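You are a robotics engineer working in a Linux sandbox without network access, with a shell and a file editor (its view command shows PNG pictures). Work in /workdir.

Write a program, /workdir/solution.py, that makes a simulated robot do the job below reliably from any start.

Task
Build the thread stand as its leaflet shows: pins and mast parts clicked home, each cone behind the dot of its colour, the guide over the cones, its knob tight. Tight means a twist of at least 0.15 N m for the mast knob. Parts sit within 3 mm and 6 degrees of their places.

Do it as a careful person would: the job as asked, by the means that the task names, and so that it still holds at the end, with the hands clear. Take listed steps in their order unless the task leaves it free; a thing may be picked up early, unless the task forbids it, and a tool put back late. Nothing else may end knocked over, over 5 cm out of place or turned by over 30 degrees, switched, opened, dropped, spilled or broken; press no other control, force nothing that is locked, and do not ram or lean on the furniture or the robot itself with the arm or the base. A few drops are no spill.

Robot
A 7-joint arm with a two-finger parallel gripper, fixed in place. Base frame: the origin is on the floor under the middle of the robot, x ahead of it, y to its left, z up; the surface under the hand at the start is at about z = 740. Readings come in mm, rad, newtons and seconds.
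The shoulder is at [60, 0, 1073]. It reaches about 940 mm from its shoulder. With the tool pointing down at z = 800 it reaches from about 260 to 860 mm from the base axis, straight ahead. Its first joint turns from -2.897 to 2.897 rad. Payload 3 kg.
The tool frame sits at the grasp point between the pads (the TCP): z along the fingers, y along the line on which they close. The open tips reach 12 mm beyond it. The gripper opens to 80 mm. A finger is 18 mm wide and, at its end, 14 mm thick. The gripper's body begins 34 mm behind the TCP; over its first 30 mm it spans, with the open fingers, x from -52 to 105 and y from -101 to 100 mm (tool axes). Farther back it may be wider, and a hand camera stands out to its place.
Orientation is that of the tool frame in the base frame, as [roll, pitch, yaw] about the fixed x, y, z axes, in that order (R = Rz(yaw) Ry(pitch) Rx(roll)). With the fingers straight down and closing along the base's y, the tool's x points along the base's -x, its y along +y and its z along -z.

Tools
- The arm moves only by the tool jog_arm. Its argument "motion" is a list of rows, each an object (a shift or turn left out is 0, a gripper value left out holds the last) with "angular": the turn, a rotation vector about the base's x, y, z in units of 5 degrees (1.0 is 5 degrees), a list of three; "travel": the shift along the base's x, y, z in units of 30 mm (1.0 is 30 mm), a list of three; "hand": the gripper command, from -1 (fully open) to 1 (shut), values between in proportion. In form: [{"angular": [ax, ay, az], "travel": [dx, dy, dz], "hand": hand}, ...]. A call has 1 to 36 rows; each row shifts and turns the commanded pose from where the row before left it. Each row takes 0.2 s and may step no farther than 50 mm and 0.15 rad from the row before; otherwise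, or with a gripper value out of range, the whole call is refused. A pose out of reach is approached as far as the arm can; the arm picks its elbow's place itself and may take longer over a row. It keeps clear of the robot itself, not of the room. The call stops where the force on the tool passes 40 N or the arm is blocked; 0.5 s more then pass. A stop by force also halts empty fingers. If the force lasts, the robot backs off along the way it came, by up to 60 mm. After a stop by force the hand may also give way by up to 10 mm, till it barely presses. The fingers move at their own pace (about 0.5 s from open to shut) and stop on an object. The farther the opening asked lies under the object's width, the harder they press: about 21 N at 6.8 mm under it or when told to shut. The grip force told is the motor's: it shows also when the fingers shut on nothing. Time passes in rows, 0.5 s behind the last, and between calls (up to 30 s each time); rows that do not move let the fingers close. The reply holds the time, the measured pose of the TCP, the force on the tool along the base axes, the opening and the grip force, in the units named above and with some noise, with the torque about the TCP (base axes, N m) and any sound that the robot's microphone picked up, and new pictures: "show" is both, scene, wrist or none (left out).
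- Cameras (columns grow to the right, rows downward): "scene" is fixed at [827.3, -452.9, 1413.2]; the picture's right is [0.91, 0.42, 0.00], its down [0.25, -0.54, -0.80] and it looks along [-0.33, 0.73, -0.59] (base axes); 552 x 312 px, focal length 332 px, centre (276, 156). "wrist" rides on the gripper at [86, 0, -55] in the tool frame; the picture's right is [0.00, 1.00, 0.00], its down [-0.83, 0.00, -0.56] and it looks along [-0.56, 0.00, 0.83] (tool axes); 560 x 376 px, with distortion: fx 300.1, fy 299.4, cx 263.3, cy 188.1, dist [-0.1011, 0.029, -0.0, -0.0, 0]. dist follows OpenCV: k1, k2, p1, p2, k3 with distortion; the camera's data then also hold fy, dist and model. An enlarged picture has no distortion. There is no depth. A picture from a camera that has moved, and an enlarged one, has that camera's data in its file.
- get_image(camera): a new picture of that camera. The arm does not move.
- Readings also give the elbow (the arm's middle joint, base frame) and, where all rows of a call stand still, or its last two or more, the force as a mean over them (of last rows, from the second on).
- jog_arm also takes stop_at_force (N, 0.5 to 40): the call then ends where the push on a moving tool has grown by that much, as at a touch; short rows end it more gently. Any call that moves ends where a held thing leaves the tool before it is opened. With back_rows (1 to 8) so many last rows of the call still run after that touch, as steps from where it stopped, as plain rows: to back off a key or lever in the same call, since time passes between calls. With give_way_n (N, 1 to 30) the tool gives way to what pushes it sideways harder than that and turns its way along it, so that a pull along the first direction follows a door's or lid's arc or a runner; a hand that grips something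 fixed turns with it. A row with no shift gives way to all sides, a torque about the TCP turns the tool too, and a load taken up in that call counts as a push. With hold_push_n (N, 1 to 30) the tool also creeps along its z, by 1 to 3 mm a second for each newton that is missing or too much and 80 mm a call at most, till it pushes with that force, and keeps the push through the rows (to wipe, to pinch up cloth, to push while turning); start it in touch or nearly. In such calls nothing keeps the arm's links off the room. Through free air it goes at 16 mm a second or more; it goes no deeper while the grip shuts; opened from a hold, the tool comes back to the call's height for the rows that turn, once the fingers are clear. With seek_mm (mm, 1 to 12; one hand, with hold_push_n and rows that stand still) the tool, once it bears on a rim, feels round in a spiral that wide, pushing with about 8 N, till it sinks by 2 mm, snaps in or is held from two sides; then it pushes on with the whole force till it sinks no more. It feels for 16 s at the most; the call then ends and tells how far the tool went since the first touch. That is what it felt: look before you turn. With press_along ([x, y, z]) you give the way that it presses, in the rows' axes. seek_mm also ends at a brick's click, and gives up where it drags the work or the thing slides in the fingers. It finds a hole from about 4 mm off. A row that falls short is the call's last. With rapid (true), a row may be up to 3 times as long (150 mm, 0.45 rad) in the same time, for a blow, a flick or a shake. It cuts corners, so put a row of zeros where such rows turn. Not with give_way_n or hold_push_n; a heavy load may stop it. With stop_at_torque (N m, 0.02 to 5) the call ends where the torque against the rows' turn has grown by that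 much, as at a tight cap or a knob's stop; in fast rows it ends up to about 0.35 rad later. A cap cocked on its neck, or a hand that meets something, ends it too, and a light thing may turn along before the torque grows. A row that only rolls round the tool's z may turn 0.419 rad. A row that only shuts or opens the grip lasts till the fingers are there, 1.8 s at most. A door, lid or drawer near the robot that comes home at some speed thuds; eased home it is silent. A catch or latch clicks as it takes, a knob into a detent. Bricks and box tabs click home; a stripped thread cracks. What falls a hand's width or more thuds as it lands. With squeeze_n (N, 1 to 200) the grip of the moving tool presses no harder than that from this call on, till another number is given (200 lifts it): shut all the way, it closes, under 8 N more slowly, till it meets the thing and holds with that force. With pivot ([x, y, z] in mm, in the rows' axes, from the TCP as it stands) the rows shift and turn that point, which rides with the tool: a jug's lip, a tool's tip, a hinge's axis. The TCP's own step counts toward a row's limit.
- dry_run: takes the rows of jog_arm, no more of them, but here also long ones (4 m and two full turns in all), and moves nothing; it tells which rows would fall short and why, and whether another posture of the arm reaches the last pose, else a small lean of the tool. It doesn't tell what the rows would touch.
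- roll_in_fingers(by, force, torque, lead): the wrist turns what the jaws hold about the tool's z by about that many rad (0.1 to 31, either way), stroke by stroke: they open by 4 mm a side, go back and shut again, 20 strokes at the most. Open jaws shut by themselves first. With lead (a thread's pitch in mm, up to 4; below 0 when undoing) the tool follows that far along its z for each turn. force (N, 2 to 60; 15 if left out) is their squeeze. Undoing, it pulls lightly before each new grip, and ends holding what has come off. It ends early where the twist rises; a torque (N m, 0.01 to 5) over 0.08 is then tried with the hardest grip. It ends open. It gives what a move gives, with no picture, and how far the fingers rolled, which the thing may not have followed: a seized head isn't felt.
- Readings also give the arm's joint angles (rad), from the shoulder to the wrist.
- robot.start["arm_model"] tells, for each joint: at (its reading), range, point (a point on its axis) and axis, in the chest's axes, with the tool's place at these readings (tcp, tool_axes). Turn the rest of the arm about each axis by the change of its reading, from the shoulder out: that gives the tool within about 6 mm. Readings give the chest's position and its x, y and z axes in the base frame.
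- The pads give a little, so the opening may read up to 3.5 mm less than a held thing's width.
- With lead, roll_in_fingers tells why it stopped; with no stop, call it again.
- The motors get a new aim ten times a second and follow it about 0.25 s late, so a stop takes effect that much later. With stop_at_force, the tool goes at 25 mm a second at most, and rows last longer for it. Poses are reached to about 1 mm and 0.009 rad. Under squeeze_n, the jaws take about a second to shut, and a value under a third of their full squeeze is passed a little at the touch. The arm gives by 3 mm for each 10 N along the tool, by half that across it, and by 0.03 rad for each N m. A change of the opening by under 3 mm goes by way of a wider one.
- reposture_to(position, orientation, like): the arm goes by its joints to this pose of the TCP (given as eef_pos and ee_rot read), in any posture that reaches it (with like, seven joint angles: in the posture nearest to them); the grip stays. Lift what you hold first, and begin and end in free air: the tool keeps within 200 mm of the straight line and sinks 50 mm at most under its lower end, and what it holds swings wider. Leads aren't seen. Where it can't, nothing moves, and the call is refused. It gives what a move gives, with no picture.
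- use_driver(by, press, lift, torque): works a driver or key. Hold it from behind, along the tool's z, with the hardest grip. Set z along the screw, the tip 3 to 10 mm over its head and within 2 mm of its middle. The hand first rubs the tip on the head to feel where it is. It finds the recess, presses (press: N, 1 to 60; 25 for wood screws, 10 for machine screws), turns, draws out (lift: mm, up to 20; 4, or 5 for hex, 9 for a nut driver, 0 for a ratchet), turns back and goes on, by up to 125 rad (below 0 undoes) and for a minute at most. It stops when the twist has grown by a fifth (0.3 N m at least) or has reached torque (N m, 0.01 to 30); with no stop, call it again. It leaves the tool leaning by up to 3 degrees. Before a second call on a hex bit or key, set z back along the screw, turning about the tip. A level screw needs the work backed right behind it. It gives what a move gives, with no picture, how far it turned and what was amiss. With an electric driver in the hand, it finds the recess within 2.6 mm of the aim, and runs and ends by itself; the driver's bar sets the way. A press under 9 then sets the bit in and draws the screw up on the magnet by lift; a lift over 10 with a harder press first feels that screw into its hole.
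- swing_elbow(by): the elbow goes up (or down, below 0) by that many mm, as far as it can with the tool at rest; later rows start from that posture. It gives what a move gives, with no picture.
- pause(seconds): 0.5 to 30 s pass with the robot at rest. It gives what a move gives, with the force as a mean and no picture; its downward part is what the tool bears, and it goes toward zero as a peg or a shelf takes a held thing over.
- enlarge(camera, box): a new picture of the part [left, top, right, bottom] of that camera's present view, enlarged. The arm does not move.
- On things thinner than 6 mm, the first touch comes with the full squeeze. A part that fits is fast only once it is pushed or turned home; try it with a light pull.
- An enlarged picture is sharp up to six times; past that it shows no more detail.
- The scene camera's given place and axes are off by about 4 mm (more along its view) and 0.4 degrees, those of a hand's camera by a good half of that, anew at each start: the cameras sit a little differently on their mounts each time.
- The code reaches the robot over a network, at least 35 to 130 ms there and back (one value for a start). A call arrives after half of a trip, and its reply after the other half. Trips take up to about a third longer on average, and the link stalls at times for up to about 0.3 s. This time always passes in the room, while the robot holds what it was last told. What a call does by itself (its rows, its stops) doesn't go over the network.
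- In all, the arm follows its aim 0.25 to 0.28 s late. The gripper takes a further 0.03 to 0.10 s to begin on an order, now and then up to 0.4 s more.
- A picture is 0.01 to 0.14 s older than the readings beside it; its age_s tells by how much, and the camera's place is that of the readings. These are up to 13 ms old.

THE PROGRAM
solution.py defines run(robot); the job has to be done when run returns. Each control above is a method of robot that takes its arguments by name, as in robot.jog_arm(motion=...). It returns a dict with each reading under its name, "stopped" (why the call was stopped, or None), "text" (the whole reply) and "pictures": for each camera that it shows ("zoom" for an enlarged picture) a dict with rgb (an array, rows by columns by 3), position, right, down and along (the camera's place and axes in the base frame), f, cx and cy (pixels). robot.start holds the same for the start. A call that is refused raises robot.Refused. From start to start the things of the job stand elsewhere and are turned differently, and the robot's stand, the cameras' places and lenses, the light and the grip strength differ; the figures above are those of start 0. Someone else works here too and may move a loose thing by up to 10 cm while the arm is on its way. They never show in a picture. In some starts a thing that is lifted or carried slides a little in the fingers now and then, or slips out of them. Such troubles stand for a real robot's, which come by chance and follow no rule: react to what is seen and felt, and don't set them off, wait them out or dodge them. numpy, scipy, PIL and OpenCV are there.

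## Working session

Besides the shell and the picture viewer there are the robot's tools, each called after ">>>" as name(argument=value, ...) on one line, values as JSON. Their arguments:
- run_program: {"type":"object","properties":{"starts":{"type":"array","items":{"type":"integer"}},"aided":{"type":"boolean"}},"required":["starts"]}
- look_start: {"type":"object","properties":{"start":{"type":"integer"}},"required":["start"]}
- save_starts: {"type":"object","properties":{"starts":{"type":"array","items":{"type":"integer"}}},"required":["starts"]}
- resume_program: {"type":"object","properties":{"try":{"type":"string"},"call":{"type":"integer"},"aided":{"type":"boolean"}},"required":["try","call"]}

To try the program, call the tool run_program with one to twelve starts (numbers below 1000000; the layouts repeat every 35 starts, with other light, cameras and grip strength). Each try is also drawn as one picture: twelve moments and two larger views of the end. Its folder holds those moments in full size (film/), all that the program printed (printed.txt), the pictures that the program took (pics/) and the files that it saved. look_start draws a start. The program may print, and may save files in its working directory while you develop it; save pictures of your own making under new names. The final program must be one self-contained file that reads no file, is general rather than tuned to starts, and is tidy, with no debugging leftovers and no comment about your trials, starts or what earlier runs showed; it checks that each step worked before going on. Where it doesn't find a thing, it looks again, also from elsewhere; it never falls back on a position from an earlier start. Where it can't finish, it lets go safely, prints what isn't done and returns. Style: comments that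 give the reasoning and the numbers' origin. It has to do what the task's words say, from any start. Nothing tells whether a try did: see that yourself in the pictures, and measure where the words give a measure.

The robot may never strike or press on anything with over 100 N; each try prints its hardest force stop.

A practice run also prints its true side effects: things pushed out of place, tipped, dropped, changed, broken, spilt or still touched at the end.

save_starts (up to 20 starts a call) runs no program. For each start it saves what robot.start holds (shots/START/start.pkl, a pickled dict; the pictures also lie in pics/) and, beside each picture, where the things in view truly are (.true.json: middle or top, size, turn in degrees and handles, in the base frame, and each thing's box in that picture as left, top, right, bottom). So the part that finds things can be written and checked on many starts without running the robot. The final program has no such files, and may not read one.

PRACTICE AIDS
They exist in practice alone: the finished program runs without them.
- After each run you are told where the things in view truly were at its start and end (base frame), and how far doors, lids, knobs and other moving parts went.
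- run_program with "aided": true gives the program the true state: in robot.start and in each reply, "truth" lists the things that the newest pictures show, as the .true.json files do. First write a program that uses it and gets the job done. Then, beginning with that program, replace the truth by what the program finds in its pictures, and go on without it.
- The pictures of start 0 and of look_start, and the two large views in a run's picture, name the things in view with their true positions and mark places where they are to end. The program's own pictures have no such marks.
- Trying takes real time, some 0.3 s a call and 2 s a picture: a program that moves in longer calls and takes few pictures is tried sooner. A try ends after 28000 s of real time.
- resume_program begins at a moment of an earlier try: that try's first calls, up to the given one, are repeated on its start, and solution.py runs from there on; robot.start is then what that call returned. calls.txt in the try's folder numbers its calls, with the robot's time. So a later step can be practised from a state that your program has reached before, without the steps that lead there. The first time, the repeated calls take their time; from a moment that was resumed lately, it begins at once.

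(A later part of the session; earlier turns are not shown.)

View /workdir/pics/b.png

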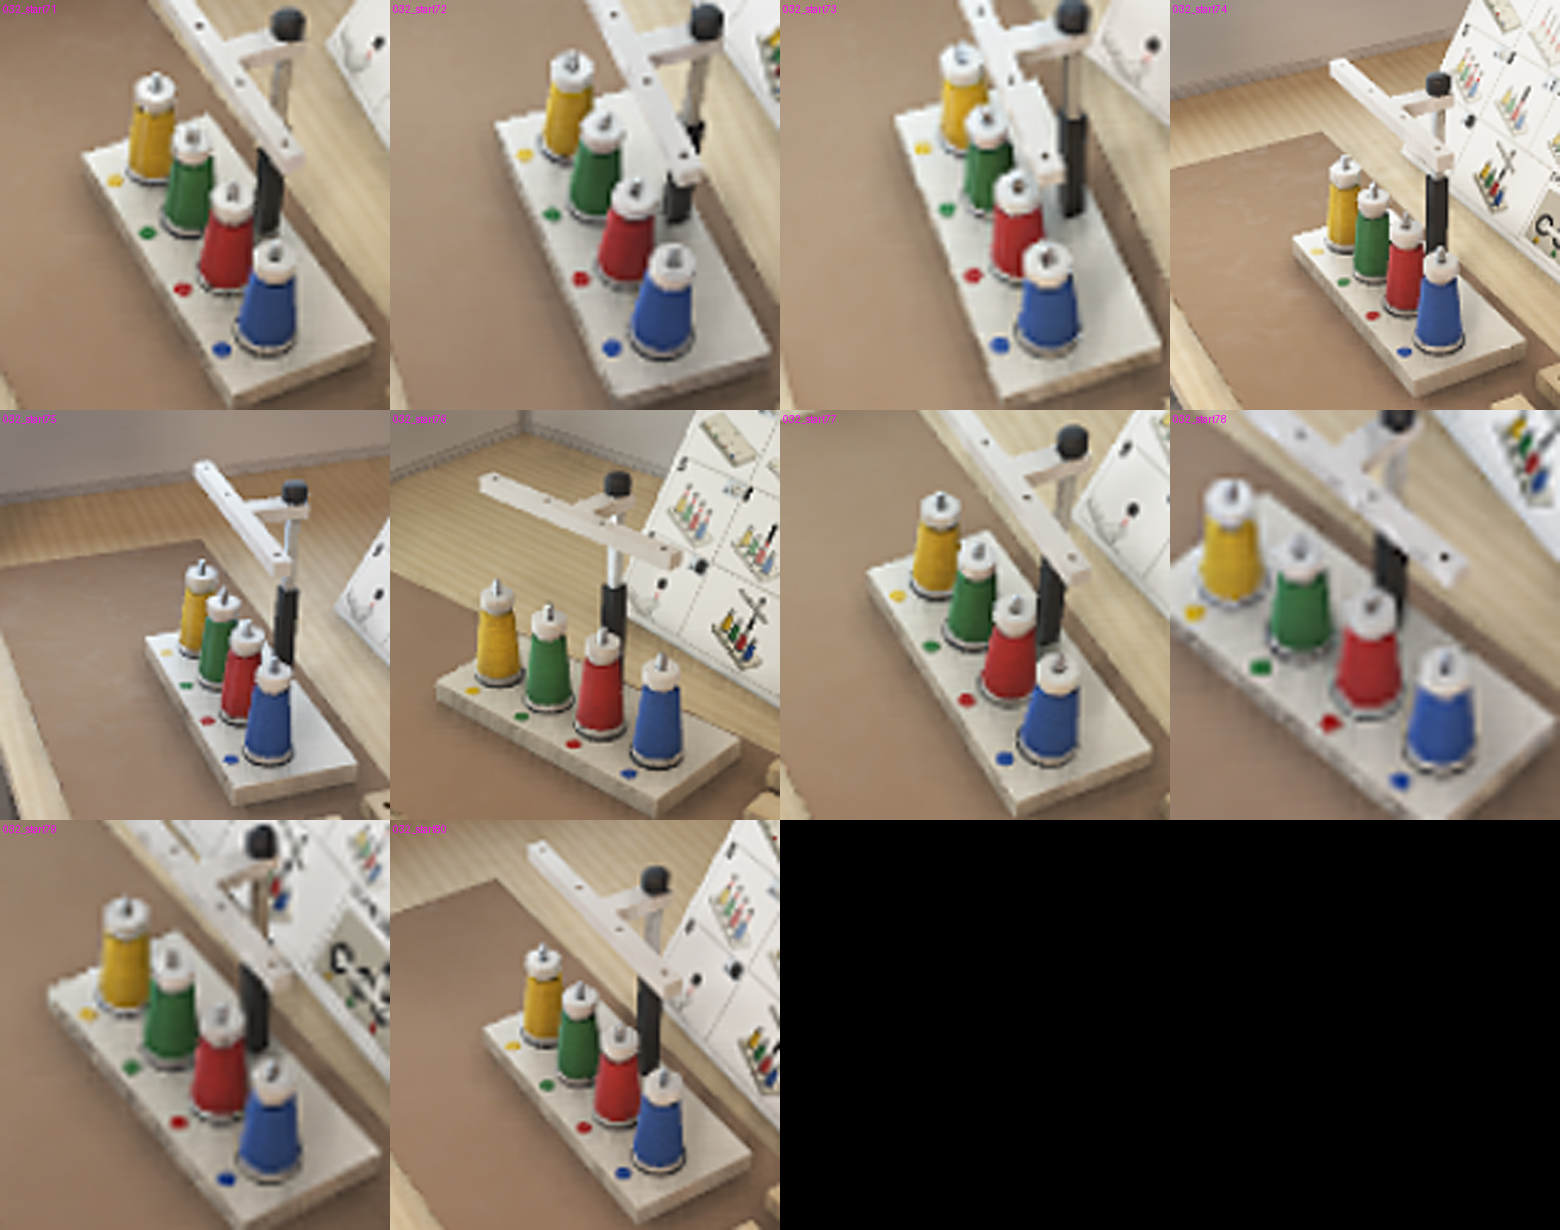

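```bash
cd /workdir; grep -n -B6 -A8 swing_elbow runs/032_start76/calls.txt; grep -c swing_elbow runs/032_start*/calls.txt; sed -n 600,750p solution.py
```

```text
388-388 509.2 s pause
389-389 509.2 s enlarge
390-390 512.1 s jog_arm
391-391 513.1 s pause
392-392 513.2 s enlarge
393-393 517.2 s jog_arm
394:394 518.3 s swing_elbow
395-395 519.3 s pause
396-396 519.4 s enlarge
397-397 522.4 s jog_arm
398-398 523.5 s pause
399-399 524.2 s jog_arm
400-400 525.2 s pause
401-401 527.1 s jog_arm
402-402 528.2 s pause
runs/032_start71/calls.txt:6
runs/032_start72/calls.txt:6
runs/032_start73/calls.txt:2
runs/032_start74/calls.txt:5
runs/032_start75/calls.txt:1
runs/032_start76/calls.txt:1
runs/032_start77/calls.txt:5
runs/032_start78/calls.txt:8
runs/032_start79/calls.txt:1
runs/032_start80/calls.txt:3
    # In line with it, the wrist rolls over and ends up against its stops.
    axes = forearm_axes(wrist, 12)
    _, left, under = axes @ T[:3, 2]
    if under < 0.03 + 0.008 * spare + 0.25 * abs(left):
        return False
    # The last joint has to allow the roll with the fingers down, and all the way from there into the lean.
    roll = wrist_roll(T)
    leaning = roll + wrap(math.degrees(math.atan2(-axes[0] @ T[:3, 1], -axes[0] @ T[:3, 0])) - roll)
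    return max(abs(roll - 45), abs(leaning - 45)) < 162 - spare / 2


def between(A, B, step):
    """Poses from A to B, a row apart. The hand rolls the way that its last joint allows."""
    headings = [wrist_roll(T) + bearing(T[:3, 3] - SHOULDER) for T in (A, B)]
    leans = [Rotation.from_matrix(swing(-Z, T[:3, 2])).as_rotvec() for T in (A, B)]
    turning = np.hypot(np.radians(headings[1] - headings[0]), np.linalg.norm(leans[1] - leans[0]))
    count = int(max(np.linalg.norm(B[:3, 3] - A[:3, 3]) / step, turning / min(0.125, step / 100))) + 1
    return [pose(A[:3, 3] + s * (B[:3, 3] - A[:3, 3]),
                 Rotation.from_rotvec(leans[0] + s * (leans[1] - leans[0])).as_matrix()
                 @ tool_axes(headings[0] + s * (headings[1] - headings[0])))
            for s in np.arange(1, count + 1) / count]


class Arm:
    """The robot's controls, in poses."""

    def __init__(self, robot):
        self.robot = robot
        self.mount, self.white, self.leeway = np.zeros(6), None, 0.0
        self.heard = set()      # the sounds of a part going home or coming out, since this was last cleared
        self.note(robot.start)
        self.first = self.T, robot.start["pictures"]["wrist"]
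        self.at_rest = True

    def note(self, reply):
        self.reply = reply
        self.T = pose(reply["eef_pos"], Rotation.from_euler("xyz", reply["ee_rot"]).as_matrix())
        self.opening = reply["grip_width"]
        self.heard |= {sound for sound in ("snap", "pop") if sound in reply.get("text", "")}
        return reply

    @property
    def place(self):
        return self.T[:3, 3]

    @property
    def empty(self):
        """Shut fingers with nothing between them."""
        return self.opening < 3

    def jog(self, rows, **options):
        self.at_rest = False
        return self.note(self.robot.jog_arm(motion=rows, **options))

    def rest(self):
        """The arm creeps by up to 1 mm more after a move; pictures and fine moves wait for that."""
        if not self.at_rest:
            self.note(self.robot.pause(seconds=0.5))
            self.at_rest = True

    def follow(self, poses, opening=None, step=45.0, **options):
        """Go through the poses; give why the arm stopped early, if it did."""
        way = [self.T]
        for goal in poses:
            # The arm follows 0.25 s late: still rows keep it from cutting the corner.
            way += way[-1:] * 2 * (len(way) > 1) + between(way[-1], goal, step)
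        rows = [{"travel": list((B[:3, 3] - A[:3, 3]) / 30), "angular": list(rotation(A, B) / 5)}
                for A, B in zip(way, way[1:])]
        if opening is not None:
            rows[0]["hand"] = 1 - opening / 40
        for first in range(0, len(rows), 36):
            if self.jog(rows[first:first + 36], **options)["stopped"]:
                return self.reply["stopped"]
            goal = way[min(first + 36, len(rows))]
            if "out of reach" in self.reply["text"] and (math.dist(goal[:3, 3], self.place) > 6
                                                         or np.linalg.norm(rotation(self.T, goal)) > 4):
                return "the arm falls short"
        return None

    def move(self, *poses, **options):
        stopped = self.follow(poses, **options)
        if stopped:
            raise Trouble(stopped)

    def settle(self, T, within=0.6, point=np.zeros(3)):
        """Correct until a point riding with the tool is level with its place; each move errs by about 1 mm."""
        for _ in range(5):
            self.rest()
            off = carry(T, point) - carry(self.T, point)
            askew = np.linalg.norm(rotation(self.T, T)) > 0.7
            if np.linalg.norm(off[:2]) < within and abs(off[2]) < within + 0.7 and not askew:
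                return
            if askew:
                self.move(T, step=20)
            else:
                self.move(shifted(self.T, off), step=20)

    def tidy_posture(self):
        """Move by move the elbow drifts sideways and the shoulder winds up, till a joint is at its stop."""
        outward, left, _ = forearm_axes(wrist_point(self.T))
        if abs((self.reply["elbow"] - SHOULDER) @ left) > 60:
            self.at_rest = False
            self.note(self.robot.swing_elbow(by=150))
        first, second = np.degrees(self.reply["joint angles"][:2])
        # With the upper arm upright, the first and third joints turn against each other and the hand stays put.
        if abs(wrap(first - bearing(outward))) > 35 and abs(second) < 12:
            self.reposture(self.T)

    def unwind(self):
        """Should the wrist or the shoulder have rolled over after all, set them right, high above the bench."""
        first, _, _, _, fifth, sixth, _ = np.degrees(self.reply["joint angles"])
        heading = bearing(self.place - SHOULDER)
        if abs(wrap(first - heading)) > 100 or abs(fifth) > 100 or sixth < -10:
            self.follow([shifted(self.T, Z * max(0, BENCH + 440 - self.place[2]))])
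            if self.place[2] > BENCH + 340:
                self.reposture(pose(SHOULDER + turn(Z, heading) @ (520, 0, 100), tool_axes(heading)))

    def reposture(self, T):
        """Go there by the joints, to the posture with the elbow up and the wrist unrolled."""
        usual = np.radians([bearing(wrist_point(T) - SHOULDER), 0, 0, 115, 0, 70, -wrist_roll(T)])
        self.at_rest = False
        self.note(self.robot.reposture_to(position=list(T[:3, 3]), like=list(usual),
                                          orientation=list(Rotation.from_matrix(T[:3, :3]).as_euler("xyz"))))

    def grip(self, opening):
        self.jog([{"hand": 1 - min(opening, 80) / 40}])

    def touch_down(self, T, beyond):
        """Sink to a pose, or up to that far beyond it, till the tool touches something; slowly near the end."""
        if not self.follow([shifted(T, 8 * Z)], step=8, stop_at_force=3):
            self.follow([shifted(T, -beyond * Z)], step=2.5, stop_at_force=3)

    def press(self, force, rows=10, **options):
        """Creep straight down until the tool pushes with that force."""
        self.jog([{}] * rows, hold_push_n=force, press_along=[0, 0, -1], **options)

    def roll(self, by, **options):
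        """Turn the knob between the fingers; its stud is 5 thick, an M5 with a pitch of 0.8."""
        return self.note(self.robot.roll_in_fingers(by=by, force=20, lead=0.8 * np.sign(by), **options))

    def tighten(self):
        """Turn till the twist is well over the 0.15 N m asked for; give the angle that took, 0 if it never is."""
        rolled = 0.0
        for _ in range(5):
            rolled += abs(self.roll(31, torque=0.25)["fingers rolled"])
            if self.reply["stopped"]:
                return max(rolled, 0.01) * ("torque asked for" in self.reply["stopped"])
        return 0.0

    def camera(self, T=None):
        """The hand camera as it is with the tool at T."""
```

```bash
cd /workdir; sed -n 1825,1975p solution.py
```

```text
        views = [bench.look_at(thing)]
        for _ in range(4):
            bench.confirm(thing, views)
            grasp = self.plan(thing, seat, awkward=not seat) or self.plan(thing, seat, -3, awkward=not seat)
            if not grasp:
                raise Trouble("it can't be taken where it is")
            start = backed(grasp.T)
            if len(views) > 1 and math.dist(start[:3, 3], arm.place) < 12 and angle(start[:3, 0], arm.T[:3, 0]) < 20:
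                break
            bench.travel(start, grasp.opening)
            views = [views[0], bench.look_at(thing)]
        return grasp

    def fetch(self, thing, seat, grasp):
        """Take the part and lift it clear."""
        arm, bench, part = self.arm, self.bench, thing.shape
        try:
            grasp = self.aim(thing, seat, grasp)
            T = grasp.T
            bench.travel(backed(T, 32), grasp.opening, step=12)
            arm.settle(backed(T, 32), 1.0)
            if arm.follow([T], step=8, stop_at_force=8):
                if np.linalg.norm(arm.place - T[:3, 3]) > 3:
                    arm.move(backed(T), step=15)
                    raise Trouble("the fingers met something")
                T = shifted(T, 2 * Z)   # the tips have touched the ground
            arm.settle(T)
            if grasp.grounded:
                arm.press(2, rows=6)
            load = Thing(part, np.linalg.inv(arm.T) @ shifted(thing.T, grasp.aside))
            load.hue = thing.hue
            if grasp.aside.any():
                arm.jog([{"hand": 1 - opening / 40} for opening in np.arange(grasp.opening, part.width, -4)])
            arm.grip(0)
            if abs(arm.opening - part.width) > 4:
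                if arm.empty:
                    bench.strike(thing)
                arm.grip(grasp.opening)
                arm.move(backed(T), step=15)
                raise Trouble("the fingers missed it")
        except self.troubles:
            self.avoid.append(grasp.T)
            raise
        bench.loose.remove(thing)
        bench.load = load
        # Out of a rack, which is 21 deep, the way is along the part.
        arm.move(shifted(arm.T, 40 * (thing.T[:3, 2] if part in SLIM and not thing.toppled else Z)), step=10)
        if seat or thing.toppled:
            self.check_hold()

    def check_hold(self, *views):
        """See how the part sits in the fingers by now."""
        arm, load = self.arm, self.bench.load
        view = arm.look(around(load.shape, arm.T @ load.T, 12))
        T = held(load, arm.T, [view, *views])
        if arm.empty or T is None:
            raise Trouble("it has left the fingers" if arm.empty else "it sits askew in the fingers")
        load.T = T

    # Seating it

    def release_plan(self, seat):
        bench = self.bench
        plan = plan_release(bench.load, seat, bench.things() + bench.bounds(), wrist_roll(self.arm.T))
        return plan and plan[1]

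    def above(self, seat):
        """How far the load's foot is above its final height."""
        return (self.arm.T @ self.bench.load.T)[2, 3] - seat.T[2, 3]

    def sight(self, seat, gap):
        """Look at the load and the mouth of its seat, and true both poses; tell whether the seat showed."""
        arm, load, on = self.arm, self.bench.load, seat.on
        mouth = carry(seat.T, lattice((-16, 16), (-16, 16), seat.depth + np.array([-22, gap + 10])))
        view = arm.look(mouth, self.bench.things(but=on))
        self.check_hold(view)
        view.screen.append(Thing(load.shape, arm.T @ load.T))
        T, quality = refine(on.shape, on.T, [view], (0.5, 0.5, 0.05, 0.01, 0.01, 0.01), reach=(1.5, 1, 0.7, 0.5))
        if quality > 0.45 and np.linalg.norm(T[:3, 3] - on.T[:3, 3]) < 2:
            on.T = T
        return quality > 0.3 or on.shape is EXTENSION   # the guide and the knob hide the stud

    def line_up(self, seat):
        """Bring the load just over its seat; give the tool pose for letting go."""
        arm, bench, load = self.arm, self.bench, self.bench.load
        end = self.release_plan(seat)
        if end is None:
            raise Trouble("it can't be seated the way it is held")
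        end = np.linalg.inv(seat.T) @ end @ load.T

        def tool(gap=None):
            place = end if gap is None else pose(Z * (seat.depth + gap), end[:3, :3])
            return seat.T @ place @ np.linalg.inv(load.T)

        for again in (False, True):
            # High enough for a part that has slid down in the fingers on the way.
            bench.travel(tool(30))
            arm.settle(tool(30), 1.5, load.T[:3, 3])
            if self.sight(seat, 30) or again:
                break
            bench.find_stand()
        arm.settle(tool(max(12, self.above(seat) - seat.depth)), 1.5, load.T[:3, 3])
        if arm.follow([tool(6)], step=8, stop_at_force=6):
            # It touches early, so it hangs lower than the pictures said.
            load.T = np.linalg.inv(arm.T) @ shifted(arm.T @ load.T, Z * (seat.depth - self.above(seat)))
            raise Trouble("it met its seat too early")
        if seat.push:
            self.sight(seat, 6)
        arm.settle(tool(4), 0.4 if seat.push else 0.7, load.T[:3, 3])
        return tool()

    def slide_on(self, seat):
        """Lower a part over its pin, as far as the hand has room."""
        arm = self.arm
        end = shifted(self.line_up(seat), 1.5 * Z)
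        if arm.follow([end], step=8, stop_at_force=10) and arm.place[2] > end[2, 3] + 8:
            raise Trouble("it doesn't go over its pin")

    def is_fast(self):
        """Whether the load resists a light pull."""
        return bool(self.arm.follow([shifted(self.arm.T, 7 * Z)], step=4, stop_at_force=3)) and not self.arm.empty

    def push_in(self, seat, misses):
        """Touch lightly and push home what has gone in. After a miss, feel for the hole first, wider each time."""
        arm = self.arm
        self.line_up(seat)
        arm.heard.clear()
        arm.press(4)
        if misses and not arm.heard:
            arm.press(8, rows=36, seek_mm=min(4 * misses, 8))
        elif self.above(seat) > seat.depth - 2.5:
            raise Trouble("it stands on the rim")
        arm.press(seat.push)
        if self.bench.load.shape is GUIDE:
            if abs(self.above(seat)) > 4:
                raise Trouble("it doesn't go over the square")
            return
        if not arm.heard and -8 < self.above(seat) < seat.depth - 4:
            arm.press(seat.push + 6)
        if arm.heard != {"snap"} and not (-8 < self.above(seat) < 2 and self.is_fast()):
            raise Trouble("it didn't click")

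    def screw_on(self, seat):
        """Set the knob on its stud and run it down."""
        arm = self.arm
        self.line_up(seat)
        arm.press(4)
        if abs(self.above(seat) - seat.depth) > 4:
            raise Trouble("it missed its stud")
        # The stud takes 7 turns. Stiff within 3 of them, or never, the knob is cocked or beside it.
        if arm.tighten() < 19:
```

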